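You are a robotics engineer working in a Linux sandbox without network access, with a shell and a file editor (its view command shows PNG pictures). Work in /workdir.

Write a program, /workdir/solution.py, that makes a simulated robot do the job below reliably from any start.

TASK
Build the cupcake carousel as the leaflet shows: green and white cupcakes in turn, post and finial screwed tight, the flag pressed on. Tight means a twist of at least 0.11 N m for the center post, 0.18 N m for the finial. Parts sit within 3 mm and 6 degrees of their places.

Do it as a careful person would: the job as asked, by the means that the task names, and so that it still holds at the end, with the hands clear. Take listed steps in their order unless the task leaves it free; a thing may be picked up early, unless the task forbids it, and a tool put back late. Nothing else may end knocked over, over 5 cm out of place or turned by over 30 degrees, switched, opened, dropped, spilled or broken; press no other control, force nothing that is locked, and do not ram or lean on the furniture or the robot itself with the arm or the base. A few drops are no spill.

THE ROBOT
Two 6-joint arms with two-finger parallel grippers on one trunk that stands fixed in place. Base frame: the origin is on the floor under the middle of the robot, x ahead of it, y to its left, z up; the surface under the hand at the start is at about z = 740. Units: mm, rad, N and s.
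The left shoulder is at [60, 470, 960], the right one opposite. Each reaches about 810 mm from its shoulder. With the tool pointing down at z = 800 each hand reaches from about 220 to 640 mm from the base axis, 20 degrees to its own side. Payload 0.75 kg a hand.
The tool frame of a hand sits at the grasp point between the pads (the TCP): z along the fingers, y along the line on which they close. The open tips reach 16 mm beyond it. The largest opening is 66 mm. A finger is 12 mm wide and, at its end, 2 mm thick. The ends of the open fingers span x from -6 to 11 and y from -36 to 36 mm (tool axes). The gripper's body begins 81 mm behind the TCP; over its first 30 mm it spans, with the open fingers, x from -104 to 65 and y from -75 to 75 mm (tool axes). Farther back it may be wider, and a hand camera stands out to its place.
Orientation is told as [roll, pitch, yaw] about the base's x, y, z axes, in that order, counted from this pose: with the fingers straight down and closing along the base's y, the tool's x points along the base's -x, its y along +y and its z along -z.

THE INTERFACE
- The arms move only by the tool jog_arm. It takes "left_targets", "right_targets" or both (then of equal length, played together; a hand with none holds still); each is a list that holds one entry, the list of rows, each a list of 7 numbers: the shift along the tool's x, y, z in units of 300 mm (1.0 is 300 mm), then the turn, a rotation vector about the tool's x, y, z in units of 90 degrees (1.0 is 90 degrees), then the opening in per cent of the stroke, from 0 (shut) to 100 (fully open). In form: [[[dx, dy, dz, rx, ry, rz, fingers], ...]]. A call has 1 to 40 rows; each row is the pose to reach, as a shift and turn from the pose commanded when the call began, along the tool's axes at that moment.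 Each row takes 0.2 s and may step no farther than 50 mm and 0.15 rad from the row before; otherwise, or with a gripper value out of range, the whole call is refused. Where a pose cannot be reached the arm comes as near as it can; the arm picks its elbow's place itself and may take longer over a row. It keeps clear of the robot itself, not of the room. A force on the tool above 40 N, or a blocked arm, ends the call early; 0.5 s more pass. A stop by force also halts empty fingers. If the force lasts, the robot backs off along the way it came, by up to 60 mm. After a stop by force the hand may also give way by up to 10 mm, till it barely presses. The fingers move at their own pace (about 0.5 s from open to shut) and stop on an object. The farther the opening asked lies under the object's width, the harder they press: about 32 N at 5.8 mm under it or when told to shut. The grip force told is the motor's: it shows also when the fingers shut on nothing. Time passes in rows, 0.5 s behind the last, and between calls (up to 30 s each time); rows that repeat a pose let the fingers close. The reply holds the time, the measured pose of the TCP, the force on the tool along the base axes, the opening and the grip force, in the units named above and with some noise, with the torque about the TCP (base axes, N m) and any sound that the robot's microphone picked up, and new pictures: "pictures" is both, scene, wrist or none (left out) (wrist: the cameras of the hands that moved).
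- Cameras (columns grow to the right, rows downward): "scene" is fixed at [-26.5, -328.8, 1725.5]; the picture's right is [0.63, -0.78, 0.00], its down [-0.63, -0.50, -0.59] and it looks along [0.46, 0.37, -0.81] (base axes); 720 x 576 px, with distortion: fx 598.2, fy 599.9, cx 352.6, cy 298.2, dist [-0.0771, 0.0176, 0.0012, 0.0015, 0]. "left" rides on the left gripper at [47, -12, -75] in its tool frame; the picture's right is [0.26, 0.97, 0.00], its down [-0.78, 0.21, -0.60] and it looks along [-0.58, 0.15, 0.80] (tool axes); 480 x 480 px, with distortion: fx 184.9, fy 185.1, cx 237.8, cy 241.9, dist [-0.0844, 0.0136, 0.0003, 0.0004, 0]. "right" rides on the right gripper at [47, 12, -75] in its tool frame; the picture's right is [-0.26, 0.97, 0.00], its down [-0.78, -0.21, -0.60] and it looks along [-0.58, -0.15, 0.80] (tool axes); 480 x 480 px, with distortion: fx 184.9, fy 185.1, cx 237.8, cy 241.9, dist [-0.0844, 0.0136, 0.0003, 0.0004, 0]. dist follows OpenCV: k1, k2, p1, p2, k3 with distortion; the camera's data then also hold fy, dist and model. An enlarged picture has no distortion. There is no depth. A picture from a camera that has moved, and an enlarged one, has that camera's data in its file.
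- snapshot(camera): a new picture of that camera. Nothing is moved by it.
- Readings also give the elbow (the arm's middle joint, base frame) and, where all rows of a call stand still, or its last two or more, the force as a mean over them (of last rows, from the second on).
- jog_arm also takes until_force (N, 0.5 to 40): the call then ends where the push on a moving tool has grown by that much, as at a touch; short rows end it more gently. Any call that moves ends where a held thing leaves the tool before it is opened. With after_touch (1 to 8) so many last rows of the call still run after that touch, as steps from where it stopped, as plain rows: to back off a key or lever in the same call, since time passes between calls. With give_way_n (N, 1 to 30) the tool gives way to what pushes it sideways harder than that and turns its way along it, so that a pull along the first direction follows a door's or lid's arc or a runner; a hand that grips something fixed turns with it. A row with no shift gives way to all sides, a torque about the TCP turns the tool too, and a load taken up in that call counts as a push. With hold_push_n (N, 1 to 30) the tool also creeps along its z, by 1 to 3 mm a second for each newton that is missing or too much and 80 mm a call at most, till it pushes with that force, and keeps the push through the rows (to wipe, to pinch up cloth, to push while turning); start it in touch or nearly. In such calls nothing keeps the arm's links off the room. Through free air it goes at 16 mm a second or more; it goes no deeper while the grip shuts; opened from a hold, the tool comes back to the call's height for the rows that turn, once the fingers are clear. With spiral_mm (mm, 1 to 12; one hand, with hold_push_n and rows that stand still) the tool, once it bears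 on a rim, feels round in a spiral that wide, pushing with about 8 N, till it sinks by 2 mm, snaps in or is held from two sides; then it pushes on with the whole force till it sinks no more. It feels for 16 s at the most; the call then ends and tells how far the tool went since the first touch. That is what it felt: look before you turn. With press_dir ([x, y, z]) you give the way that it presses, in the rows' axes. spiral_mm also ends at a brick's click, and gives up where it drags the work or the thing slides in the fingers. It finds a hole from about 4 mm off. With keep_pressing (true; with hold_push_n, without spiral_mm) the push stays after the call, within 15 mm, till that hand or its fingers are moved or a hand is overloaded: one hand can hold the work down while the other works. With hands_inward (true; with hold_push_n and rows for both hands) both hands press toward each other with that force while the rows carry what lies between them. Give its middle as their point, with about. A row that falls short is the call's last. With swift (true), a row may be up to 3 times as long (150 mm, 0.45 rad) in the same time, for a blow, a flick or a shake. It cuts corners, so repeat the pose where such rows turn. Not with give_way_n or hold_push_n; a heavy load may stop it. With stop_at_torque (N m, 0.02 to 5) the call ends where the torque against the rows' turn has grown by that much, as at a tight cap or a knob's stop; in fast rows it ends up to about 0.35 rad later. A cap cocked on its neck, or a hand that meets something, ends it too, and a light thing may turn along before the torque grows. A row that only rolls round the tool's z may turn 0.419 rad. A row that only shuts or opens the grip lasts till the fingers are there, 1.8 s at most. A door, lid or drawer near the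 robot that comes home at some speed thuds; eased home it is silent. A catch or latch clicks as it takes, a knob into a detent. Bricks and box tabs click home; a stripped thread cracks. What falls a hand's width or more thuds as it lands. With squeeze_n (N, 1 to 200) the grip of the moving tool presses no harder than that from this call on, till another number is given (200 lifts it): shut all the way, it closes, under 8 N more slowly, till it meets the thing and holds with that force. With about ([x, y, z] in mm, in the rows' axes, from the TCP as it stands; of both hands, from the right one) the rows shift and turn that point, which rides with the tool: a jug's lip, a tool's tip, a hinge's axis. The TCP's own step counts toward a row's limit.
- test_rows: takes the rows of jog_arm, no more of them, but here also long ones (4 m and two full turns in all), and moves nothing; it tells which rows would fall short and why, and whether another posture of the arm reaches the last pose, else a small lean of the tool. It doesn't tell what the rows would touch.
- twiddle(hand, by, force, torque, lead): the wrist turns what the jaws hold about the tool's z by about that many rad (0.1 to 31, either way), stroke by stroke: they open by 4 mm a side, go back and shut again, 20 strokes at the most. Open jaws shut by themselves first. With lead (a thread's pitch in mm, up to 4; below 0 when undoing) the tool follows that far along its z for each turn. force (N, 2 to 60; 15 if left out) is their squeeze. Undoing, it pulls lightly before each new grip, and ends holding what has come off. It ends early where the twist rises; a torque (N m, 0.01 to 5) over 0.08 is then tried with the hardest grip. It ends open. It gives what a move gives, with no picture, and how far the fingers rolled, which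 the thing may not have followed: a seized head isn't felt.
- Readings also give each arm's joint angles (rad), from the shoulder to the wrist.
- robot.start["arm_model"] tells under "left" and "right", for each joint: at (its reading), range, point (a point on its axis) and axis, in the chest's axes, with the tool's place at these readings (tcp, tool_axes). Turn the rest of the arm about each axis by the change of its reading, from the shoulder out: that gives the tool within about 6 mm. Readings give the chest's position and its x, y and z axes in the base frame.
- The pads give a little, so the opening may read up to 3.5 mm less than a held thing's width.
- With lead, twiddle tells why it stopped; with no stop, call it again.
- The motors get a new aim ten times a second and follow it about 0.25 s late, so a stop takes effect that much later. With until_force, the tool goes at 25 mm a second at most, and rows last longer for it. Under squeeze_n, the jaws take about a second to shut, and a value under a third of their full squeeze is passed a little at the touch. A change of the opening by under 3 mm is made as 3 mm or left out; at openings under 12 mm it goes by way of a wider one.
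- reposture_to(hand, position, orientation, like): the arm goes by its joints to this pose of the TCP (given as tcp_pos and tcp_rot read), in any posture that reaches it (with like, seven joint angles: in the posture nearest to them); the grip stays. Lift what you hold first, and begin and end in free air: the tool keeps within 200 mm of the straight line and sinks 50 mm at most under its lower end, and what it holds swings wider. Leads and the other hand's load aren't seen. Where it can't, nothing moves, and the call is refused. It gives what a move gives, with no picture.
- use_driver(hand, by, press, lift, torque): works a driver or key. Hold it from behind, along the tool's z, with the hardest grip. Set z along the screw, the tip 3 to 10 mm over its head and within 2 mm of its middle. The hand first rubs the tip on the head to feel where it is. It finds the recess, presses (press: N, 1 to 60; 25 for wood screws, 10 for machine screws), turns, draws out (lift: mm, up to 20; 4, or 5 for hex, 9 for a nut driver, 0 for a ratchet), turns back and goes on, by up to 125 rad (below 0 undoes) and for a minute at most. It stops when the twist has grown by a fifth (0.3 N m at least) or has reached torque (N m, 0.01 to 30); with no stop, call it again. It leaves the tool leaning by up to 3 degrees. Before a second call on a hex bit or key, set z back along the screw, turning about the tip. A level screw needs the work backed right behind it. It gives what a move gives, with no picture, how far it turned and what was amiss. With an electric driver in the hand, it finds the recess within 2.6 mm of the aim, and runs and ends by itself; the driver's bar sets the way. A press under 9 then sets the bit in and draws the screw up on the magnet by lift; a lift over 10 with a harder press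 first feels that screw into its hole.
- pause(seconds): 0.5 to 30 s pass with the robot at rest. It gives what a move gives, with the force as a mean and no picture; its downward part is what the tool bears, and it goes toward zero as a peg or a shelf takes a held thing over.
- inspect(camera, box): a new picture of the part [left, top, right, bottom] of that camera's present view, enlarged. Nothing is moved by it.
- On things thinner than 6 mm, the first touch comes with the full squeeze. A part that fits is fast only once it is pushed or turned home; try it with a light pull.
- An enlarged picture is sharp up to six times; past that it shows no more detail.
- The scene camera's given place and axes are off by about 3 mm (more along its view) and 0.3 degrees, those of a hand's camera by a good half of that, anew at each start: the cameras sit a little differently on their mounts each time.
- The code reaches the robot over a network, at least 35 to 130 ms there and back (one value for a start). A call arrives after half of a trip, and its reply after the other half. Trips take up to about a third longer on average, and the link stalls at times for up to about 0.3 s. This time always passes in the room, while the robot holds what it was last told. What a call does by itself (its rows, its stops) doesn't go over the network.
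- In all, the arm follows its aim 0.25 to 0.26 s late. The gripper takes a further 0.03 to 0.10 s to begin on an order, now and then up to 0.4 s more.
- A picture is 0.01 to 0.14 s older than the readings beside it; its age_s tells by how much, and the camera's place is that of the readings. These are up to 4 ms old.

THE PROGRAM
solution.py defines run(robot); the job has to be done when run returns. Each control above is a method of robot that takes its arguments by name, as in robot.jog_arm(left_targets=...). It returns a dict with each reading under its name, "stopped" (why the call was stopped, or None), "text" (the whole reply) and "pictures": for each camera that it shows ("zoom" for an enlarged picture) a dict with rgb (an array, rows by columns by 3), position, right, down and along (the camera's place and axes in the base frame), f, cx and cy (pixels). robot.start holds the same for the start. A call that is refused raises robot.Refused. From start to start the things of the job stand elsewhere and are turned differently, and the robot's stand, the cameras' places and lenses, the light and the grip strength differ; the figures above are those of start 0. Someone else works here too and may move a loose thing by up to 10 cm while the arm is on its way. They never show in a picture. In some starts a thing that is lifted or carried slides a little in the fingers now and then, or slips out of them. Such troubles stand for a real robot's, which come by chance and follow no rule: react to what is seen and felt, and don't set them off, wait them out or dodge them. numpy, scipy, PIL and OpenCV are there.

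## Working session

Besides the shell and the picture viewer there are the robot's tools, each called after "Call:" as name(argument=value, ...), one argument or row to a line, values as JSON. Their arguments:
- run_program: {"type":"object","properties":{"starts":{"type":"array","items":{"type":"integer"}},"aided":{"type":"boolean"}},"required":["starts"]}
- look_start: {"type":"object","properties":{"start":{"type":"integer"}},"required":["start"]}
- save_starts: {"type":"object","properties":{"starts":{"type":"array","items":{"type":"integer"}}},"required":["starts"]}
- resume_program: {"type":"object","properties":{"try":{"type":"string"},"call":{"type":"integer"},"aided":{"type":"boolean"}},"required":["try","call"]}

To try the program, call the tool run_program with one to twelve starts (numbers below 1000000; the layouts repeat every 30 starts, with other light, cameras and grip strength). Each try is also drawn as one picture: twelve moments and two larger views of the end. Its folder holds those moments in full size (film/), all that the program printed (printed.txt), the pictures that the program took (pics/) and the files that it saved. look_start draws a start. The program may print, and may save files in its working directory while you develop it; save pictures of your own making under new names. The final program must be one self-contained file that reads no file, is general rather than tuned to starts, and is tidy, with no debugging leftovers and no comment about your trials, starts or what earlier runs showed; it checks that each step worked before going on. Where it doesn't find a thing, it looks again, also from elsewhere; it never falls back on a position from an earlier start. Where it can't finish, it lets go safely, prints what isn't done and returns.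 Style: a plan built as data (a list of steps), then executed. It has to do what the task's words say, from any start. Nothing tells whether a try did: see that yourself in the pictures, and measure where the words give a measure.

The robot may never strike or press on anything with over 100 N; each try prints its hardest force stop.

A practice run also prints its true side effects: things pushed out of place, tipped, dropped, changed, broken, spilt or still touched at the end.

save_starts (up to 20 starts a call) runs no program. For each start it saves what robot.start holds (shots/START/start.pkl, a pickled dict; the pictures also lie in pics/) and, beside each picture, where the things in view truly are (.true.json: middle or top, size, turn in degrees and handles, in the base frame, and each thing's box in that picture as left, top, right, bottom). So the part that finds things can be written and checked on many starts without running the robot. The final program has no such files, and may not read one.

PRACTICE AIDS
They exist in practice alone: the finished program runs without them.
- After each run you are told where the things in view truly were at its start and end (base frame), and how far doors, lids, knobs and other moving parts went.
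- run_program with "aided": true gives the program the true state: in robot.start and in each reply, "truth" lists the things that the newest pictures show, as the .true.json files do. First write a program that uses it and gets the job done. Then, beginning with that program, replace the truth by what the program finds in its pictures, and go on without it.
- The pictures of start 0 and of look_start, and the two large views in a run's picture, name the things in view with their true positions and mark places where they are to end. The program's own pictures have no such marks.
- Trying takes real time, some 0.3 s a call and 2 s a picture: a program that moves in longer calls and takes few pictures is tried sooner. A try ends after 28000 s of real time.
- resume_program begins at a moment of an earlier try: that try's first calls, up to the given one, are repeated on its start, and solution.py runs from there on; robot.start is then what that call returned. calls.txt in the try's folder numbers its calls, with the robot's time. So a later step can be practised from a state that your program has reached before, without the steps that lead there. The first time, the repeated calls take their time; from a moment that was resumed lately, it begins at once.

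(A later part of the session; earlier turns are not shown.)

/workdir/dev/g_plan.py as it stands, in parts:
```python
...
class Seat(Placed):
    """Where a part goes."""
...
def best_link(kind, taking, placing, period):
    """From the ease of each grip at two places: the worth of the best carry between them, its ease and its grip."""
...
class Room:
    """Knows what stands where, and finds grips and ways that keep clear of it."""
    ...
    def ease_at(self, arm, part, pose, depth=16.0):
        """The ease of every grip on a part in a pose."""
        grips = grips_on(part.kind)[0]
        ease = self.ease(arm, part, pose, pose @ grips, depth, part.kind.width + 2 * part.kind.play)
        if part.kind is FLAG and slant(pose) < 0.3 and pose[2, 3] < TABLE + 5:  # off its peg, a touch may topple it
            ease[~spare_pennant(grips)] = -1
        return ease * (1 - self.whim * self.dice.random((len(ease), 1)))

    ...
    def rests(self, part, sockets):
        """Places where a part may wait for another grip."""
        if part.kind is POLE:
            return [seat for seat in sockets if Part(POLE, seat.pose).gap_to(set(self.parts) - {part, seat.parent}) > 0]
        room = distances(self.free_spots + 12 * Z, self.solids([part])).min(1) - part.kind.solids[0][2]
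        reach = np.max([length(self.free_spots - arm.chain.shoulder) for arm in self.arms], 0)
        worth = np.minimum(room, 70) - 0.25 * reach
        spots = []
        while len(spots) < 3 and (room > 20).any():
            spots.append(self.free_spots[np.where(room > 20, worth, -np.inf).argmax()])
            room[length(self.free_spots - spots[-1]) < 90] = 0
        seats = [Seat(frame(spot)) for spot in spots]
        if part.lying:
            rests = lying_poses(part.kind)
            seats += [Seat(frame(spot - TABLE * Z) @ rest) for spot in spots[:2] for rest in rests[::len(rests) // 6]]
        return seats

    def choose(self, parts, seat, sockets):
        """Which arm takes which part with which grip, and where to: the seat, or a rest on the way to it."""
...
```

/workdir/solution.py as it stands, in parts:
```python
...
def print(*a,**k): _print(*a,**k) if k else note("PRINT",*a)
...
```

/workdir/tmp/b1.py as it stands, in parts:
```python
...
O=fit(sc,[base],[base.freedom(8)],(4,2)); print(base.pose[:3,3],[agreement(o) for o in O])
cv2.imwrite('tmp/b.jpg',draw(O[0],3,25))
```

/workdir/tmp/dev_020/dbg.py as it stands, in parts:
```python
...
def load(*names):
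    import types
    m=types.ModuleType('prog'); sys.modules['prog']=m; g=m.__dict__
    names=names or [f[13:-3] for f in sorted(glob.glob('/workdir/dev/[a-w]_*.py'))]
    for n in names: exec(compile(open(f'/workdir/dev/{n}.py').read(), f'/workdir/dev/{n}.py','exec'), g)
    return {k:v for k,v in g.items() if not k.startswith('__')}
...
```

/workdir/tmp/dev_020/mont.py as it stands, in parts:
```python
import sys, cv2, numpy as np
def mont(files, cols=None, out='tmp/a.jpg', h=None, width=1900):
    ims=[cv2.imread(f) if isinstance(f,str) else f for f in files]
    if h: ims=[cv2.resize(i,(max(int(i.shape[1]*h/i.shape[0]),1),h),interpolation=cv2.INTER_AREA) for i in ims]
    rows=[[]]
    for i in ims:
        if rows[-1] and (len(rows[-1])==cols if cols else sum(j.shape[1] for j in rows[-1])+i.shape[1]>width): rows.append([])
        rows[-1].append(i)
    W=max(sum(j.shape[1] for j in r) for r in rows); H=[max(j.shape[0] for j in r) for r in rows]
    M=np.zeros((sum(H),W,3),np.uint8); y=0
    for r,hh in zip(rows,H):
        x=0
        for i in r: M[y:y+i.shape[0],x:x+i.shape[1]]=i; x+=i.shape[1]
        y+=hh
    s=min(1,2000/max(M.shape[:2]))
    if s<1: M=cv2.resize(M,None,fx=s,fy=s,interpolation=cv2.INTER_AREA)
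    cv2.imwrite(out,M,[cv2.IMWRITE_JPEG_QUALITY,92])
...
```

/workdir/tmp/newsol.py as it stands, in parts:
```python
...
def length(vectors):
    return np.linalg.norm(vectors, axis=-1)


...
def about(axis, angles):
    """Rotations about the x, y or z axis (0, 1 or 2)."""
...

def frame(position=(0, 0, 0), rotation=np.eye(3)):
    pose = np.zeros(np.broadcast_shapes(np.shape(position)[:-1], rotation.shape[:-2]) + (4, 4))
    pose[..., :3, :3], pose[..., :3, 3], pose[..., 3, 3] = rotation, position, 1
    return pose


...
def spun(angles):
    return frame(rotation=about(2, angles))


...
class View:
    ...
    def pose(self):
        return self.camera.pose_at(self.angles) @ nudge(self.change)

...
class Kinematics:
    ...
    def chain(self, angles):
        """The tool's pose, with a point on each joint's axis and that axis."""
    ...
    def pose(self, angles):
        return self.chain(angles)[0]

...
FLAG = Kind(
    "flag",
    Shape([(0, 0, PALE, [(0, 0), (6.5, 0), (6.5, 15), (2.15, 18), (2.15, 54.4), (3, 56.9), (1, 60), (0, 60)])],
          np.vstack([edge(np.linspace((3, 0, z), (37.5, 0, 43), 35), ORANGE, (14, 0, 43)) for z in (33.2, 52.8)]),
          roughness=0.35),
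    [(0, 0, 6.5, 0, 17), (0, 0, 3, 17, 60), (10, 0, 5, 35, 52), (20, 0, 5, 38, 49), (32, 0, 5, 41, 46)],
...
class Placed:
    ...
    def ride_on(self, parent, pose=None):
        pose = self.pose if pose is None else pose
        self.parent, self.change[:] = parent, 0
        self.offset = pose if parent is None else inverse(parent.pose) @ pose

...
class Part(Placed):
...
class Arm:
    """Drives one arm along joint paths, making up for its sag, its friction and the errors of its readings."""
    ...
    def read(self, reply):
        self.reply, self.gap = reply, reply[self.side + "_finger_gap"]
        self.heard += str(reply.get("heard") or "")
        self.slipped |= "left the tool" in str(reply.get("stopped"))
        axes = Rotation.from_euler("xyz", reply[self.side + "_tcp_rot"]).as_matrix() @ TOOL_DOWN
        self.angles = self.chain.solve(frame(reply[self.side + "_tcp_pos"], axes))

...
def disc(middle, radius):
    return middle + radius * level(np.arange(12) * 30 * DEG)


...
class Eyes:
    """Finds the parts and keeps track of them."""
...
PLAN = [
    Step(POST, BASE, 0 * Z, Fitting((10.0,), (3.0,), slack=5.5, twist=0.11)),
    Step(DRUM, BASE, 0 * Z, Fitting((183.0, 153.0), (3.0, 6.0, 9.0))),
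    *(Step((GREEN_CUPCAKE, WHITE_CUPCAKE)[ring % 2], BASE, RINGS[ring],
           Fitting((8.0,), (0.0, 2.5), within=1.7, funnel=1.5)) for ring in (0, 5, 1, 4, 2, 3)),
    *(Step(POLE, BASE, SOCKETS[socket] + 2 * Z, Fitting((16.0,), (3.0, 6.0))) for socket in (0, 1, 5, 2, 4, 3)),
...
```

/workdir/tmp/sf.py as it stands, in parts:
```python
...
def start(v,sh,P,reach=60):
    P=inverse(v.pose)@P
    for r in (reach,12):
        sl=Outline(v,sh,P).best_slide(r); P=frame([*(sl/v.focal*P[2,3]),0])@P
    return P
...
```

```bash
cd /workdir; for d in runs/021_*; do echo "== $d"; grep -vE "take_stock|calibrate|look_closely|line err" $d/note.txt | cut -c1-175 | tail -32; done
```

```text
== runs/021_start100
[61 82s r67 c5] >> survey [22]
[61 82s r87 c21] survey [22] -> None 
[61 82s r88 c23] choose [1] seat[495. 150. 961.] [0] -> (right flag T[-6.2  8.1 15.4] lean58 seat[495. 150. 961.]) 
[61 82s r88 c23] PRINT PEG right direct flag [ 369. -209.  750.] lean 58 pennant off 52 spared True
[63 107s r98 c23] check_part right flag -> 0.81 mid[ 369.7 -209.4  765.2] true r drum[ -8. -94.  35.] slant0
[65 109s r100 c23] check_part right flag -> 0.81 mid[ 369.7 -209.2  765.4] true r drum[ -8. -94.  35.] slant0
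[65 109s r100 c23] PRINT   TROUBLE the flag needs another grip
[66 109s r101 c23] end
== runs/021_start150
[92 159s r125 c20] placing left seat[400. -40. 740.] -> (0.46 T[399.  -40.2 760.2] lean13) 
[94 165s r130 c20] check_grip left -> 0.83 grip[-0.5  0.5 -0.5][-0.4  0.5  0.1] gap11.5
[98 168s r132 c20] home_in T[399.  -40.2 768.2] lean13 [ 3.51  0.64 19.95] -> 0.92 
[101 175s r137 c22] choose [1] seat[446. 152. 961.] [0] -> (left flag T[-3.1 -0.4 19.4] lean-23 seat[446. 152. 961.]) 
[101 175s r137 c22] PRINT NEW 1 left direct flag [400. -40. 740.] lean 23 pennant off 7 spared True
[104 186s r143 c22] check_part left flag -> 0.84 mid[400.4 -41.4 755.8] true finial[-109.   50.   -2.] slant0
[106 188s r144 c22] check_part left flag -> 0.86 mid[400.6 -41.5 756.2] true finial[-110.   51.   -2.] slant0
[107 190s r145 c22] home_in T[397.6 -40.5 760.4] lean-23 -> 1.20 
[108 192s r146 c22] shut_on left flag -> None gap 11.5 force 33.5
[110 194s r148 c22] check_grip left -> 0.74 grip[ 0.5  0.4 -0. ][0.2 0.2 0.2] gap11.5
[110 194s r148 c22] PRINT   taken, gap 11.5
[110 194s r148 c22] placing left seat[400. -40. 740.] -> (0.56 T[397.5 -38.8 760.3] lean-23) 
[112 195s r150 c22] check_grip left -> 0.73 grip[ 0.7  0.4 -0.1][0.1 0.2 0.1] gap11.5
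[116 199s r153 c22] home_in T[397.5 -38.7 768.1] lean-23 [-5.36  0.39 19.61] -> 1.00 
[119 204s r157 c24] choose [1] seat[446. 152. 961.] [0] -> (left flag T[-2.1 -0.3 19.7] lean-15 seat[446. 152. 961.]) 
[119 204s r157 c24] PRINT NEW 2 left direct flag [400. -40. 740.] lean 15 pennant off 7 spared True
[121 208s r160 c24] check_part left flag -> 0.76 mid[400.5 -41.2 755.2] true finial[-110.   50.   -1.] slant0
[123 209s r161 c24] check_part left flag -> 0.72 mid[400.6 -41.1 755.5] true finial[-110.   50.   -2.] slant0
[125 212s r163 c24] home_in T[398.7 -40.4 760. ] lean-15 -> 1.55 
[126 214s r164 c24] shut_on left flag -> None gap 11.5 force 33.5
[128 216s r166 c24] check_grip left -> 0.58 grip[ 0.7  0.7 -1.7][ 0.5 -0.3  0.3] gap11.5
[128 216s r166 c24] PRINT   taken, gap 11.5
[128 216s r166 c24] placing left seat[400. -40. 740.] -> (0.34 T[398.2 -38.7 759.4] lean-15) 
[130 217s r167 c25] check_grip left -> 0.54 grip[ 1.2  0.6 -2.3][ 0.4 -0.5  0.2] gap11.5
[134 221s r170 c25] home_in T[397.8 -38.7 766.6] lean-16 [-2.62  0.42 18.63] -> 1.65 
[137 227s r174 c25] PRINT OLD 3 left direct flag [400. -40. 740.] lean 15 pennant off 38 spared False
[139 230s r176 c25] check_part left flag -> 0.79 mid[400.5 -39.4 755.4] true finial[-110.   48.   -1.] slant0
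[141 231s r178 c25] check_part left flag -> 0.79 mid[400.8 -39.6 755.4] true finial[-110.   49.   -1.] slant0
[145 236s r181 c25] TEXT None ['heard: thud, thud']
[145 236s r181 c25] home_in T[398.7 -40.  759.9] lean-15 -> 6.32 
[147 239s r182 c25] PRINT   TROUBLE the hand does not get to the flag
[148 239s r183 c25] end
== runs/021_start160
[61 82s r70 c5] >> survey [22]
[61 82s r99 c22] survey [22] -> None 
[61 82s r101 c23] choose [1] seat[495. 150. 961.] [0] -> (right flag T[-6.2  8.1 15.4] lean58 seat[495. 150. 961.]) 
[61 82s r101 c23] PRINT PEG right direct flag [ 369. -209.  750.] lean 58 pennant off 52 spared True
[63 110s r113 c24] check_part right flag -> 0.80 mid[ 369.5 -206.6  765.3] true t flag[14.  2. 15.] slant0
[65 112s r114 c24] check_part right flag -> 0.81 mid[ 369.8 -206.4  765.5] true t flag[14.  1. 14.] slant0
[65 112s r114 c24] PRINT   TROUBLE the flag needs another grip
[66 112s r115 c24] end
== runs/021_start190
[85 140s r129 c20] shut_on left flag -> None gap 11.6 force 33.4
[87 142s r130 c20] check_grip left -> 0.75 grip[1.7 0.5 0.1][ 0.1 -0.1  0.2] gap11.6
[87 142s r130 c20] PRINT   taken, gap 11.6
[87 142s r130 c20] placing left seat[380.   0. 740.] -> (0.72 T[375.3   2.5 757.8] lean-37) 
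[89 143s r132 c20] check_grip left -> 0.72 grip[1.8 0.4 0.1][0.2 0.1 0.2] gap11.6
[91 145s r133 c20] home_in T[375.2   2.4 765.7] lean-37 [-6.41  0.31 17.4 ] -> 0.77 
[94 150s r137 c21] choose [1] seat[496. 150. 961.] [0] -> (left flag T[ 4.8 -0.6 18.4] lean-37 seat[496. 150. 961.]) 
[94 150s r137 c21] PRINT NEW 1 left direct flag [380.   0. 740.] lean 37 pennant off 8 spared True
[96 152s r138 c21] check_part left flag -> 0.65 mid[380.9   0.4 756.2] true finial[-71.  53.  -2.] slant0
[98 154s r140 c21] check_part left flag -> 0.62 mid[380.8   0.3 756.4] true finial[-71.  53.  -2.] slant0
[99 156s r141 c21] home_in T[376.4   2.2 759.6] lean-37 -> 0.84 
[100 157s r142 c21] shut_on left flag -> None gap 11.6 force 33.2
[102 159s r144 c21] check_grip left -> 0.73 grip[ 0.5  0.3 -0.5][-0.  -0.3  0. ] gap11.6
[102 159s r144 c21] PRINT   taken, gap 11.6
[102 159s r144 c21] placing left seat[380.   0. 740.] -> (0.72 T[375.5   2.2 758.2] lean-38) 
[104 160s r146 c21] check_grip left -> 0.74 grip[ 0.6  0.3 -0.2][0.  0.  0.1] gap11.6
[106 162s r147 c21] home_in T[375.3   2.2 766.4] lean-37 [-6.99  0.25 17.84] -> 0.62 
[109 167s r151 c22] choose [1] seat[496. 150. 961.] [0] -> (left flag T[ 4.8 -0.6 18.4] lean37 seat[496. 150. 961.]) 
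[109 167s r151 c22] PRINT NEW 2 left direct flag [380.   0. 740.] lean 37 pennant off 7 spared True
[111 176s r156 c22] check_part left flag -> 0.94 mid[380.4   1.5 756.4] true finial[-70.  52.  -2.] slant0
[113 178s r157 c22] check_part left flag -> 0.94 mid[380.    1.5 756. ] true finial[-70.  52.  -2.] slant0
[114 180s r158 c22] home_in T[375.5   3.3 759.2] lean37 -> 1.32 
[115 182s r159 c22] shut_on left flag -> None gap 11.6 force 32.8
[117 183s r161 c22] check_grip left -> 0.77 grip[ 0.2  0.5 -0.4][-0.1 -0.   0.1] gap11.6
[117 183s r161 c22] PRINT   taken, gap 11.6
[117 183s r161 c22] placing left seat[380.   0. 740.] -> (0.68 T[376.8   1.2 759.4] lean37) 
[119 185s r162 c22] check_grip left -> 0.70 grip[0.1 0.4 0. ][-0.1 -0.3  0. ] gap11.6
[120 186s r163 c22] home_in T[376.6   1.4 767.6] lean37 [ 8.86  0.45 17.89] -> 0.94 
[123 190s r166 c23] PRINT OLD 3 left direct flag [380.   0. 740.] lean 15 pennant off 60 spared False
[125 197s r170 c23] check_part left flag -> 0.79 mid[382.7  -2.9 755.8] true finial[-73.  56.  -2.] slant0
[125 197s r170 c23] PRINT   TROUBLE the flag needs another grip
[126 197s r171 c23] end
== runs/021_start40
[61 80s r71 c5] >> survey [22]
[61 80s r92 c15] survey [22] -> None 
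[61 80s r95 c17] choose [1] seat[495. 150. 961.] [0] -> (right flag T[-6.2  8.1 15.4] lean58 seat[495. 150. 961.]) 
[61 80s r95 c17] PRINT PEG right direct flag [ 370. -209.  750.] lean 58 pennant off 52 spared True
[63 101s r104 c17] check_part right flag -> 0.83 mid[ 371.  -208.2  766.1] true r drum[ -9. -95.  34.] slant0
[63 101s r104 c17] PRINT   TROUBLE the flag needs another grip
[64 101s r105 c17] end
== runs/021_start70
[69 112s r115 c23] check_grip right -> 0.86 grip[ 0.3  0.3 -0.4][-0.6  0.1 -0.3] gap11.8
[69 112s r115 c23] placing right seat[320.   0. 740.] -> (0.70 T[318.2   0.7 759.1] lean-15) 
[71 120s r123 c23] check_grip right -> 0.79 grip[ 0.4  0.4 -0.4][-0.5  0.  -0.2] gap11.8
[74 123s r125 c24] home_in T[318.2   0.8 767. ] lean-15 [-3.04  0.55 18.86] -> 0.54 
[77 128s r129 c24] choose [1] seat[495. 152. 961.] [0] -> (left flag T[ 2.1 -0.3 19.7] lean-15 seat[495. 152. 961.]) 
[77 128s r129 c24] PRINT NEW 0 left direct flag [320.   0. 740.] lean 15 pennant off 8 spared True
[81 147s r138 c25] check_part left flag -> 0.89 mid[320.   -2.2 755.8] true finial[-10.  55.  -2.] slant0
[83 148s r140 c25] check_part left flag -> 0.89 mid[320.3  -1.7 756.1] true finial[-10.  55.  -2.] slant0
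[86 152s r141 c25] home_in T[318.5  -0.8 760.7] lean-15 -> 0.92 
[87 154s r142 c25] shut_on left flag -> None gap 11.8 force 24.1
[89 156s r145 c25] check_grip left -> 0.83 grip[ 2.   0.4 -0. ][0.5 0.3 0.2] gap11.8
[89 156s r145 c25] PRINT   taken, gap 11.8
[89 156s r145 c25] placing left seat[320.   0. 740.] -> (0.74 T[316.8   1.6 759.8] lean-15) 
[91 157s r146 c25] check_grip left -> 0.80 grip[ 2.1  0.2 -0.2][0.6 0.1 0.3] gap11.8
[93 160s r148 c25] home_in T[316.7   1.4 767.6] lean-15 [-1.61 -0.03 19.89] -> 0.76 
[96 165s r152 c26] choose [1] seat[495. 152. 961.] [0] -> (left flag T[ 1.6 -0.2 19.8] lean12 seat[495. 152. 961.]) 
[96 165s r152 c26] PRINT NEW 1 left direct flag [320.   0. 740.] lean 12 pennant off 7 spared True
[98 174s r157 c26] check_part left flag -> 0.78 mid[319.3   0.5 755.7] true finial[-9. 53. -2.] slant0
[100 175s r158 c26] check_part left flag -> 0.83 mid[319.    0.7 756.3] true finial[-9. 52. -2.] slant0
[103 179s r160 c26] home_in T[317.4   1.3 760.9] lean12 -> 0.98 
[104 181s r161 c26] shut_on left flag -> None gap 11.8 force 24.5
[106 183s r164 c27] check_grip left -> 0.50 grip[-0.5 -1.7  8.4][-1.2 -8.7  0.3] gap11.8
[106 183s r164 c27] PRINT   taken, gap 11.8
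[106 183s r164 c27] placing left seat[320.   0. 740.] -> (0.73 T[318.9   2.7 767.7] lean4) 
[108 185s r166 c27] check_grip left -> 0.47 grip[-1.6 -1.3  9.8][-0.6 -7.7  0.2] gap11.8
[109 187s r167 c27] home_in T[317.5   2.9 777.1] lean5 [-1.27 -1.07 29.28] -> 0.97 
[111 190s r169 c27] TEXT None ['heard: thud']
[112 192s r170 c28] choose [1] seat[495. 152. 961.] [0] -> (left flag T[ 1.6 -0.2 19.8] lean12 seat[495. 152. 961.]) 
[112 192s r170 c28] PRINT NEW 2 left direct flag [320.   0. 740.] lean 12 pennant off 7 spared True
[114 194s r172 c28] check_part left flag -> 0.00 mid[320.    0.  755.2] true finial[-10.  53.  -1.] slant0
[114 194s r172 c28] PRINT   TROUBLE the flag is not where it was
[115 194s r173 c28] end
```

```bash
cd /workdir; python3 - <<'EOF'
p='dev/g_plan.py'; s=open(p).read()
s=s.replace('''        reach = np.max([length(self.free_spots - arm.chain.shoulder)''','''        if part.kind is FLAG:  # should it topple, it has to stay on the table
            room[self.free_spots[:, 0] < self.free_spots[:, 0].min() + 60] = 0
        reach = np.max([length(self.free_spots - arm.chain.shoulder)''',1)
open(p,'w').write(s)
EOF
./build.sh; cp solution.py tmp/newsol.py; awk 'length>120' solution.py | wc -l; diff tmp/solution_020.py solution.py; grep -c "taken" runs/021_*/note.txt; grep -h "PRINT NEW" runs/021_*/note.txt | wc -l
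cd tmp; cat > relay.py <<'EOF'
import pickle,numpy as np,cv2,newsol as N
class R: pass
r=R(); r.start=pickle.load(open('/workdir/shots/10/start.pkl','rb'))
room=N.Room([N.Arm(r,s) for s in('left','right')]); eyes=N.Eyes(r,room)
for a in room.arms: a.angles=a.parking
b=eyes.base=N.Part(N.BASE,N.frame([495,151,760],N.about(2,0.52))); b.done=True; room.parts=[b]
for st in N.PLAN[:16]:
    p=N.Part(st.kind,b.pose@N.frame(st.place)); p.ride_on(b); p.done=True; room.parts.append(p)
pl=np.float32([(362,-303),(714,347),(431,306),(415,604),(735,426),(558,-216),(331,-72),(310,53),(369,-209),*N.disc(np.array([495,151,0]),165)[:,:2]]); H=cv2.convexHull(pl)
room.free_spots=np.array([(x,y,740) for x in range(200,700,20) for y in range(-500,600,20) if cv2.pointPolygonTest(H,(x,y),False)>0])
room.fixtures=np.array([(*q,742,0,0,1,23,5) for q in np.linspace((331,-72),(369,-209),6)]+[(785,y+151,850,0,0,1,55,130) for y in range(-150,301,50)],float)
seat=N.Seat(b.pose@N.frame(201.3*N.Z),None,N.PLAN[-1].fitting)
for spin in (0,90,180,240):
    f=N.Part(N.FLAG,N.frame([369,-209,750],N.about(2,spin*N.DEG))); room.parts.append(f)
    a,_,g,stop=room.choose([f],seat,[]); out=[spin,a.side,round(np.arccos(-g[2,2])/N.DEG),stop.pose[:3,3].round()]
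    if stop is not seat:
        for sp in range(0,360,72):
            f.ride_on(None,stop.pose@N.spun(sp*N.DEG)); a,_,g,s2=room.choose([f],seat,[]); out.append((a.side[0],round(np.arccos(-g[2,2])/N.DEG),s2 is seat))
    print(*out,flush=True); room.parts.remove(f)
EOF
timeout 70 python3 relay.py
```

```text
2154 solution.py
0
1108a1109,1115
> def spare_pennant(grips):
>     """Whether the fingers shut on the flag's sleeve, with these grips, without touching its pennant."""
>     x, y, z = np.moveaxis(carry(inverse(grips), FLAG.shape.marks[:, :3]), -1, 0)
>     breadth = np.interp(-z, -FINGER[:, 2], np.abs(FINGER[:, 0] - 2) + FINGER[:, 3])
>     return ((np.abs(y) < FLAG.width / 2 - 1) | (np.abs(x - 2) > breadth + 1.5)).all(-1)
> 
> 
1258c1265,1268
<         ease = self.ease(arm, part, pose, pose @ grips_on(part.kind)[0], depth, part.kind.width + 2 * part.kind.play)
---
>         grips = grips_on(part.kind)[0]
>         ease = self.ease(arm, part, pose, pose @ grips, depth, part.kind.width + 2 * part.kind.play)
>         if part.kind is FLAG and slant(pose) < 0.3 and pose[2, 3] < TABLE + 5:  # off its peg, a touch may topple it
>             ease[~spare_pennant(grips)] = -1
1274a1285,1286
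>         if part.kind is FLAG:  # should it topple, it has to stay on the table
>             room[self.free_spots[:, 0] < self.free_spots[:, 0].min() + 60] = 0
runs/021_start100/note.txt:0
runs/021_start150/note.txt:3
runs/021_start160/note.txt:0
runs/021_start190/note.txt:3
runs/021_start40/note.txt:0
runs/021_start70/note.txt:2
9
0 right 58 [495. 151. 961.]
90 right 58 [495. 151. 961.]
180 right 58 [495. 151. 961.]
240 right 58 [495. 151. 961.]
```

```bash
cd /workdir/tmp; sed -i '/^for spin in/,$d' relay.py; cat >> relay.py <<'EOF'
f=N.Part(N.FLAG,N.frame([369,-209,750],N.about(2,240*N.DEG))); room.parts.append(f); L,Rr=room.arms
pl={a:room.ease_at(a,f,seat.pose,seat.depth) for a in room.arms}; tk={a:room.ease_at(a,f,f.pose) for a in room.arms}
for a in room.arms: print('direct',a.side,np.round(N.best_link(N.FLAG,tk[a],pl[a],0.0)[:2],2),'take %.2f place %.2f'%(tk[a].max(),pl[a].max()))
print('xmin',room.free_spots[:,0].min(),[s.pose[:2,3] for s in room.rests(f,[])])
for spot in [s.pose[:3,3] for s in room.rests(f,[])]+[(320,0,740),(340,0,740),(360,0,740),(360,-20,740),(380,0,740),(380,-20,740),(400,-20,740)]:
    th={a:room.ease_at(a,f,N.frame(spot)) for a in room.arms}
    print(spot[:2],'put',np.round(N.best_link(N.FLAG,tk[Rr],th[Rr],0.0)[:2],2),'onward',np.round(N.best_link(N.FLAG,th[L],pl[L],0.0)[:2],2))
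EOF
timeout 70 python3 relay.py
```

```text
direct left [-0.19 -0.2 ] take -0.11 place 0.82
direct right [0.34 0.46] take 0.85 place 0.76
xmin 320 [array([380.,   0.]), array([480., -40.]), array([580., -20.])]
[380.   0.] put [0.92 0.79] onward [0.89 0.78]
[480. -40.] put [0.89 0.77] onward [0.64 0.55]
[580. -20.] put [0.64 0.55] onward [-0.02 -0.03]
(320, 0) put [0.94 0.8 ] onward [0.89 0.78]
(340, 0) put [0.94 0.8 ] onward [0.89 0.78]
(360, 0) put [0.94 0.8 ] onward [0.89 0.78]
(360, -20) put [0.94 0.8 ] onward [0.89 0.78]
(380, 0) put [0.92 0.79] onward [0.89 0.78]
(380, -20) put [0.94 0.8 ] onward [0.89 0.78]
(400, -20) put [0.94 0.8 ] onward [0.89 0.78]
```

```bash
cd /workdir; cp solution.py tmp/solution_022.py; md5sum solution.py; grep -cE "note\(|pickle|SystemError|REC" solution.py; tail -14 solution.py
```

```text
570081c99d347177aad15b71b9f67c55  solution.py
0


def run(robot):
    builder = Builder(robot)
    try:
        builder.prepare()
        for step in PLAN:
            builder.carry_out(step)
    except (Trouble, robot.Refused) as trouble:
        print(f"Giving up: {trouble}.")
    with contextlib.suppress(robot.Refused):
        builder.stand_clear()
    left = [step.kind.name for step in PLAN if step not in builder.built]
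    print(f"Not done: {', '.join(left)}." if left else "The carousel is built.")
```

Call:
run_program(
  starts=[220,250,280,229],
)

```text
start 220: the program ran to its end; ended at 1362 s after 902 calls; force stops 0; side effects: none; picture: runs/022_start220/film.png
truly, at the start (base frame, mm): mirror drum middle [362.0, -303.0, 800.0], turned 95.0 degrees; mini cupcake middle [714.0, 347.0, 766.0], turned 82.0 degrees; mini cupcake middle [430.0, 306.0, 766.0], turned 18.0 degrees; mini cupcake middle [456.0, 527.0, 766.0], turned -52.0 degrees; mini cupcake middle [415.0, 604.0, 766.0], turned 146.0 degrees; mini cupcake middle [735.0, 426.0, 766.0], turned -127.0 degrees; mini cupcake middle [508.0, 370.0, 766.0], turned -17.0 degrees; twisted pole middle [613.0, 514.0, 810.0], turned -94.0 degrees; twisted pole middle [611.0, 474.0, 810.0], turned -94.0 degrees; twisted pole middle [608.0, 434.0, 810.0], turned -94.0 degrees; twisted pole middle [605.0, 394.0, 810.0], turned -94.0 degrees; twisted pole middle [603.0, 354.0, 810.0], turned -94.0 degrees; twisted pole middle [600.0, 314.0, 810.0], turned -94.0 degrees; striped canopy middle [558.0, -216.0, 774.0], turned 82.0 degrees; center post middle [331.0, -72.0, 842.0], turned -75.0 degrees; finial middle [310.0, 53.0, 754.0], turned -111.0 degrees
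truly, at the end (base frame, mm): mirror drum middle [495.0, 151.0, 820.0], turned 88.0 degrees; mini cupcake middle [462.0, 208.0, 786.0], turned 74.0 degrees; mini cupcake middle [528.0, 208.0, 786.0], turned 123.0 degrees; mini cupcake middle [428.0, 150.0, 786.0], turned -39.0 degrees; twisted pole middle [581.0, 100.0, 828.0], turned -124.0 degrees; twisted pole middle [581.0, 200.0, 828.0], turned -109.0 degrees; twisted pole middle [494.0, 50.0, 828.0], turned -120.0 degrees; twisted pole middle [408.0, 101.0, 828.0], turned -93.0 degrees; twisted pole middle [494.0, 250.0, 828.0], turned -93.0 degrees; twisted pole middle [408.0, 201.0, 828.0], turned -77.0 degrees; striped canopy middle [495.0, 150.0, 900.0], turned 30.0 degrees; center post middle [494.0, 150.0, 852.0], turned -81.0 degrees; finial middle [494.0, 150.0, 953.0], turned -145.0 degrees; pennant flag middle [510.0, 153.0, 991.0], turned 9.0 degrees; peg block middle [349.0, -138.0, 750.0], turned -74.0 degrees
The carousel is built.

start 250: the program ran to its end; ended at 2017 s after 1186 calls; force stops 0; side effects: none; picture: runs/022_start250/film.png
truly, at the start (base frame, mm): mirror drum middle [362.0, -303.0, 800.0], turned 95.0 degrees; mini cupcake middle [714.0, 347.0, 766.0], turned 82.0 degrees; mini cupcake middle [430.0, 306.0, 766.0], turned 18.0 degrees; mini cupcake middle [456.0, 527.0, 766.0], turned -52.0 degrees; mini cupcake middle [415.0, 604.0, 766.0], turned 146.0 degrees; mini cupcake middle [735.0, 426.0, 766.0], turned -127.0 degrees; mini cupcake middle [508.0, 370.0, 766.0], turned -17.0 degrees; twisted pole middle [613.0, 514.0, 810.0], turned -94.0 degrees; twisted pole middle [611.0, 474.0, 810.0], turned -94.0 degrees; twisted pole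 middle [608.0, 434.0, 810.0], turned -94.0 degrees; twisted pole middle [605.0, 394.0, 810.0], turned -94.0 degrees; twisted pole middle [603.0, 354.0, 810.0], turned -94.0 degrees; twisted pole middle [600.0, 314.0, 810.0], turned -94.0 degrees; striped canopy middle [558.0, -216.0, 774.0], turned 82.0 degrees; center post middle [331.0, -72.0, 842.0], turned -75.0 degrees; finial middle [310.0, 53.0, 754.0], turned -111.0 degrees
truly, at the end (base frame, mm): mirror drum middle [495.0, 150.0, 820.0], turned 88.0 degrees; mini cupcake middle [462.0, 208.0, 786.0], turned 75.0 degrees; mini cupcake middle [529.0, 208.0, 786.0], turned -28.0 degrees; mini cupcake middle [562.0, 150.0, 786.0], turned -16.0 degrees; mini cupcake middle [529.0, 93.0, 786.0], turned -65.0 degrees; mini cupcake middle [462.0, 92.0, 786.0], turned -127.0 degrees; mini cupcake middle [429.0, 150.0, 786.0], turned -38.0 degrees; twisted pole middle [581.0, 100.0, 828.0], turned -124.0 degrees; twisted pole middle [581.0, 200.0, 828.0], turned -123.0 degrees; twisted pole middle [495.0, 50.0, 828.0], turned -107.0 degrees; twisted pole middle [408.0, 100.0, 828.0], turned -103.0 degrees; twisted pole middle [408.0, 201.0, 828.0], turned -93.0 degrees; twisted pole middle [495.0, 250.0, 828.0], turned -93.0 degrees; striped canopy middle [495.0, 150.0, 900.0], turned 30.0 degrees; finial middle [495.0, 150.0, 953.0], turned 71.0 degrees; pennant flag middle [392.0, 17.0, 744.0], turned 90.0 degrees
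Trying again: the fingers missed the flag.
Trying again: no hand can bring a flag to its place.
Trying again: the hand does not get to the flag.
Trying again: the hand does not get to the flag.
Trying again: the hand does not get to the flag.
Trying again: the hand does not get to the flag.
Trying again: the hand does not get to the flag.
Trying again: the hand does not get to the flag.
Trying again: the hand does not get to the flag.
Trying again: the hand does not get to the flag.
Giving up: the hand does not get to the flag.
Not done: flag.

start 280: the program ran to its end; ended at 1392 s after 920 calls; force stops 0; side effects: none; picture: runs/022_start280/film.png
truly, at the start (base frame, mm): mirror drum middle [362.0, -303.0, 800.0], turned 95.0 degrees; mini cupcake middle [714.0, 347.0, 766.0], turned 82.0 degrees; mini cupcake middle [431.0, 306.0, 766.0], turned 18.0 degrees; mini cupcake middle [456.0, 527.0, 766.0], turned -52.0 degrees; mini cupcake middle [415.0, 604.0, 766.0], turned 146.0 degrees; mini cupcake middle [735.0, 426.0, 766.0], turned -127.0 degrees; mini cupcake middle [508.0, 370.0, 766.0], turned -18.0 degrees; twisted pole middle [613.0, 514.0, 810.0], turned -94.0 degrees; twisted pole middle [611.0, 474.0, 810.0], turned -94.0 degrees; twisted pole middle [608.0, 434.0, 810.0], turned -94.0 degrees; twisted pole middle [605.0, 394.0, 810.0], turned -94.0 degrees; twisted pole middle [603.0, 354.0, 810.0], turned -94.0 degrees; twisted pole middle [600.0, 314.0, 810.0], turned -94.0 degrees; striped canopy middle [558.0, -216.0, 774.0], turned 82.0 degrees; center post middle [331.0, -72.0, 842.0], turned -75.0 degrees; finial middle [310.0, 53.0, 754.0], turned -111.0 degrees
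truly, at the end (base frame, mm): mirror drum middle [495.0, 149.0, 820.0], turned 89.0 degrees; mini cupcake middle [462.0, 208.0, 786.0], turned 74.0 degrees; mini cupcake middle [529.0, 208.0, 786.0], turned -27.0 degrees; mini cupcake middle [562.0, 150.0, 786.0], turned 91.0 degrees; mini cupcake middle [529.0, 92.0, 786.0], turned -66.0 degrees; mini cupcake middle [462.0, 91.0, 786.0], turned -125.0 degrees; mini cupcake middle [428.0, 150.0, 786.0], turned -38.0 degrees; twisted pole middle [581.0, 100.0, 828.0], turned -124.0 degrees; twisted pole middle [582.0, 200.0, 828.0], turned -115.0 degrees; twisted pole middle [495.0, 50.0, 828.0], turned -117.0 degrees; twisted pole middle [495.0, 250.0, 828.0], turned -114.0 degrees; twisted pole middle [409.0, 200.0, 828.0], turned -79.0 degrees; twisted pole middle [408.0, 100.0, 828.0], turned -93.0 degrees; striped canopy middle [495.0, 150.0, 900.0], turned 30.0 degrees; center post middle [495.0, 150.0, 852.0], turned -75.0 degrees; finial middle [495.0, 150.0, 953.0], turned -156.0 degrees
Trying again: the green cupcake is not where it was.
The carousel is built.

start 229: the program ran to its end; ended at 1580 s after 1048 calls; force stops 0; side effects: none; picture: runs/022_start229/film.png
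truly, at the start (base frame, mm): mirror drum middle [405.0, -456.0, 800.0], turned -169.0 degrees; mini cupcake middle [469.0, 300.0, 766.0], turned -56.0 degrees; mini cupcake middle [764.0, 354.0, 766.0], turned -5.0 degrees; mini cupcake middle [535.0, 355.0, 766.0], turned 86.0 degrees; mini cupcake middle [442.0, 482.0, 766.0], turned -119.0 degrees; mini cupcake middle [688.0, 189.0, 766.0], turned 147.0 degrees; mini cupcake middle [425.0, 158.0, 766.0], turned -89.0 degrees; twisted pole middle [602.0, 414.0, 810.0], turned -87.0 degrees; twisted pole middle [604.0, 374.0, 810.0], turned -87.0 degrees; twisted pole middle [606.0, 334.0, 810.0], turned -87.0 degrees; twisted pole middle [608.0, 294.0, 810.0], turned -87.0 degrees; twisted pole middle [610.0, 254.0, 810.0], turned -87.0 degrees; twisted pole middle [612.0, 214.0, 810.0], turned -87.0 degrees; striped canopy middle [607.0, -370.0, 774.0], turned 172.0 degrees; center post middle [355.0, -171.0, 842.0], turned -83.0 degrees; finial middle [407.0, -229.0, 754.0], turned -13.0 degrees
truly, at the end (base frame, mm): mirror drum middle [494.0, -3.0, 820.0], turned 34.0 degrees; mini cupcake middle [562.0, -7.0, 786.0], turned 132.0 degrees; mini cupcake middle [428.0, -1.0, 786.0], turned -15.0 degrees; mini cupcake middle [459.0, -60.0, 786.0], turned -13.0 degrees; mini cupcake middle [531.0, 53.0, 786.0], turned 46.0 degrees; mini cupcake middle [464.0, 56.0, 786.0], turned 171.0 degrees; mini cupcake middle [526.0, -63.0, 786.0], turned -122.0 degrees; twisted pole middle [405.0, -49.0, 828.0], turned -160.0 degrees; twisted pole middle [410.0, 50.0, 828.0], turned -116.0 degrees; twisted pole middle [578.0, -57.0, 828.0], turned 107.0 degrees; twisted pole middle [583.0, 43.0, 828.0], turned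 -114.0 degrees; twisted pole middle [499.0, 97.0, 828.0], turned -89.0 degrees; twisted pole middle [489.0, -103.0, 828.0], turned -174.0 degrees; striped canopy middle [494.0, -4.0, 900.0], turned -152.0 degrees; center post middle [494.0, -3.0, 852.0], turned -86.0 degrees; finial middle [494.0, -3.0, 953.0], turned -144.0 degrees
Trying again: no hand can bring a green cupcake to its place.
The carousel is built.
```

```bash
cd /workdir; python3 - <<'EOF'
import sys,glob,os,cv2,json,numpy as np
sys.path.insert(0,'dev'); from mont import mont
num=lambda f:int(os.path.basename(f).split('_')[0])
def pic(f,t,h=330):
    im=cv2.imread(f); im=cv2.resize(im,(im.shape[1]*h//im.shape[0],h),interpolation=cv2.INTER_AREA); cv2.putText(im,t,(5,25),0,0.8,(0,255,255),2); return im
L=lambda r,s:sorted(glob.glob(f'runs/{r}_start{s}/pics/*.png'),key=num)
mont([pic(f,str(s)) for s in (220,280,229) for f in L('022',s)[-3:]],3,'tmp/a.jpg')
# the flag at 250
fs=L('022',250); J=[json.load(open(f[:-4]+'.json')) for f in fs]
i=next(k for k,(f,j) in enumerate(zip(fs,J)) if num(f)>700 and 'zoom' in f and j['position'][1]<-150 and j['position'][2]<950 and j['position'][0]<420 and j['along'][2]<-0.6)
sel=[k for k in range(i,len(fs)) if 'zoom' in fs[k] and J[k]['position'][2]<1000][:16]
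for k in sel: print(num(fs[k]),np.round(J[k]['position']),np.round(J[k]['along'],2))
mont([pic(fs[k],str(num(fs[k])),380) for k in sel],4,'tmp/b.jpg')
# cupcake order: the last hand picture or scene close-up from high above before the canopy
out=[]
for r,s in [('020',s) for s in range(194,200)]+[('022',s) for s in (220,280,229)]:
    f=sorted(glob.glob(f'runs/{r}_start{s}/film/*.png'))
    best=None
    for p in L(r,s):
        j=json.load(open(p[:-4]+'.json'))
        if 'zoom' in p and j['position'][2]>1500 and num(p)>330:
            hsv=cv2.cvtColor(cv2.imread(p),cv2.COLOR_BGR2HSV); g=((hsv[...,0]>40)&(hsv[...,0]<90)&(hsv[...,1]>90)).mean(); d=(hsv[...,1]<45).__and__(hsv[...,2]<120).mean()
            if 0.58<num(p)/num(L(r,s)[-1])<0.72 and (best is None or d<best[0]): best=(d,p)
    out.append(pic(best[1],str(s),400))
mont(out,3,'tmp/c.jpg')
EOF
```

```text
879 [ 352. -199.  920.] [ 0.41 -0.05 -0.91]
881 [ 352. -200.  895.] [ 0.4  -0.05 -0.91]
885 [ 340. -206.  882.] [ 0.41 -0.03 -0.91]
888 [446. -26. 859.] [-0.34  0.1  -0.93]
900 [376. -16. 925.] [ 0.04 -0.15 -0.99]
902 [369.  -4. 889.] [ 0.04 -0.16 -0.99]
932 [299.  85. 973.] [ 0.41 -0.22 -0.89]
957 [286.  59. 974.] [ 0.46 -0.12 -0.88]
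961 [331.  49. 879.] [ 0.47 -0.44 -0.76]
963 [330.  52. 868.] [ 0.48 -0.46 -0.75]
970 [348.  59. 855.] [ 0.48 -0.46 -0.75]
973 [420. -30. 845.] [-0.57  0.31 -0.76]
980 [264. 187. 955.] [ 0.39 -0.62 -0.68]
984 [300. -42. 854.] [ 0.78  0.36 -0.52]
986 [298. -43. 843.] [ 0.78  0.34 -0.53]
1016 [272.  37. 974.] [ 0.45 -0.14 -0.88]
```

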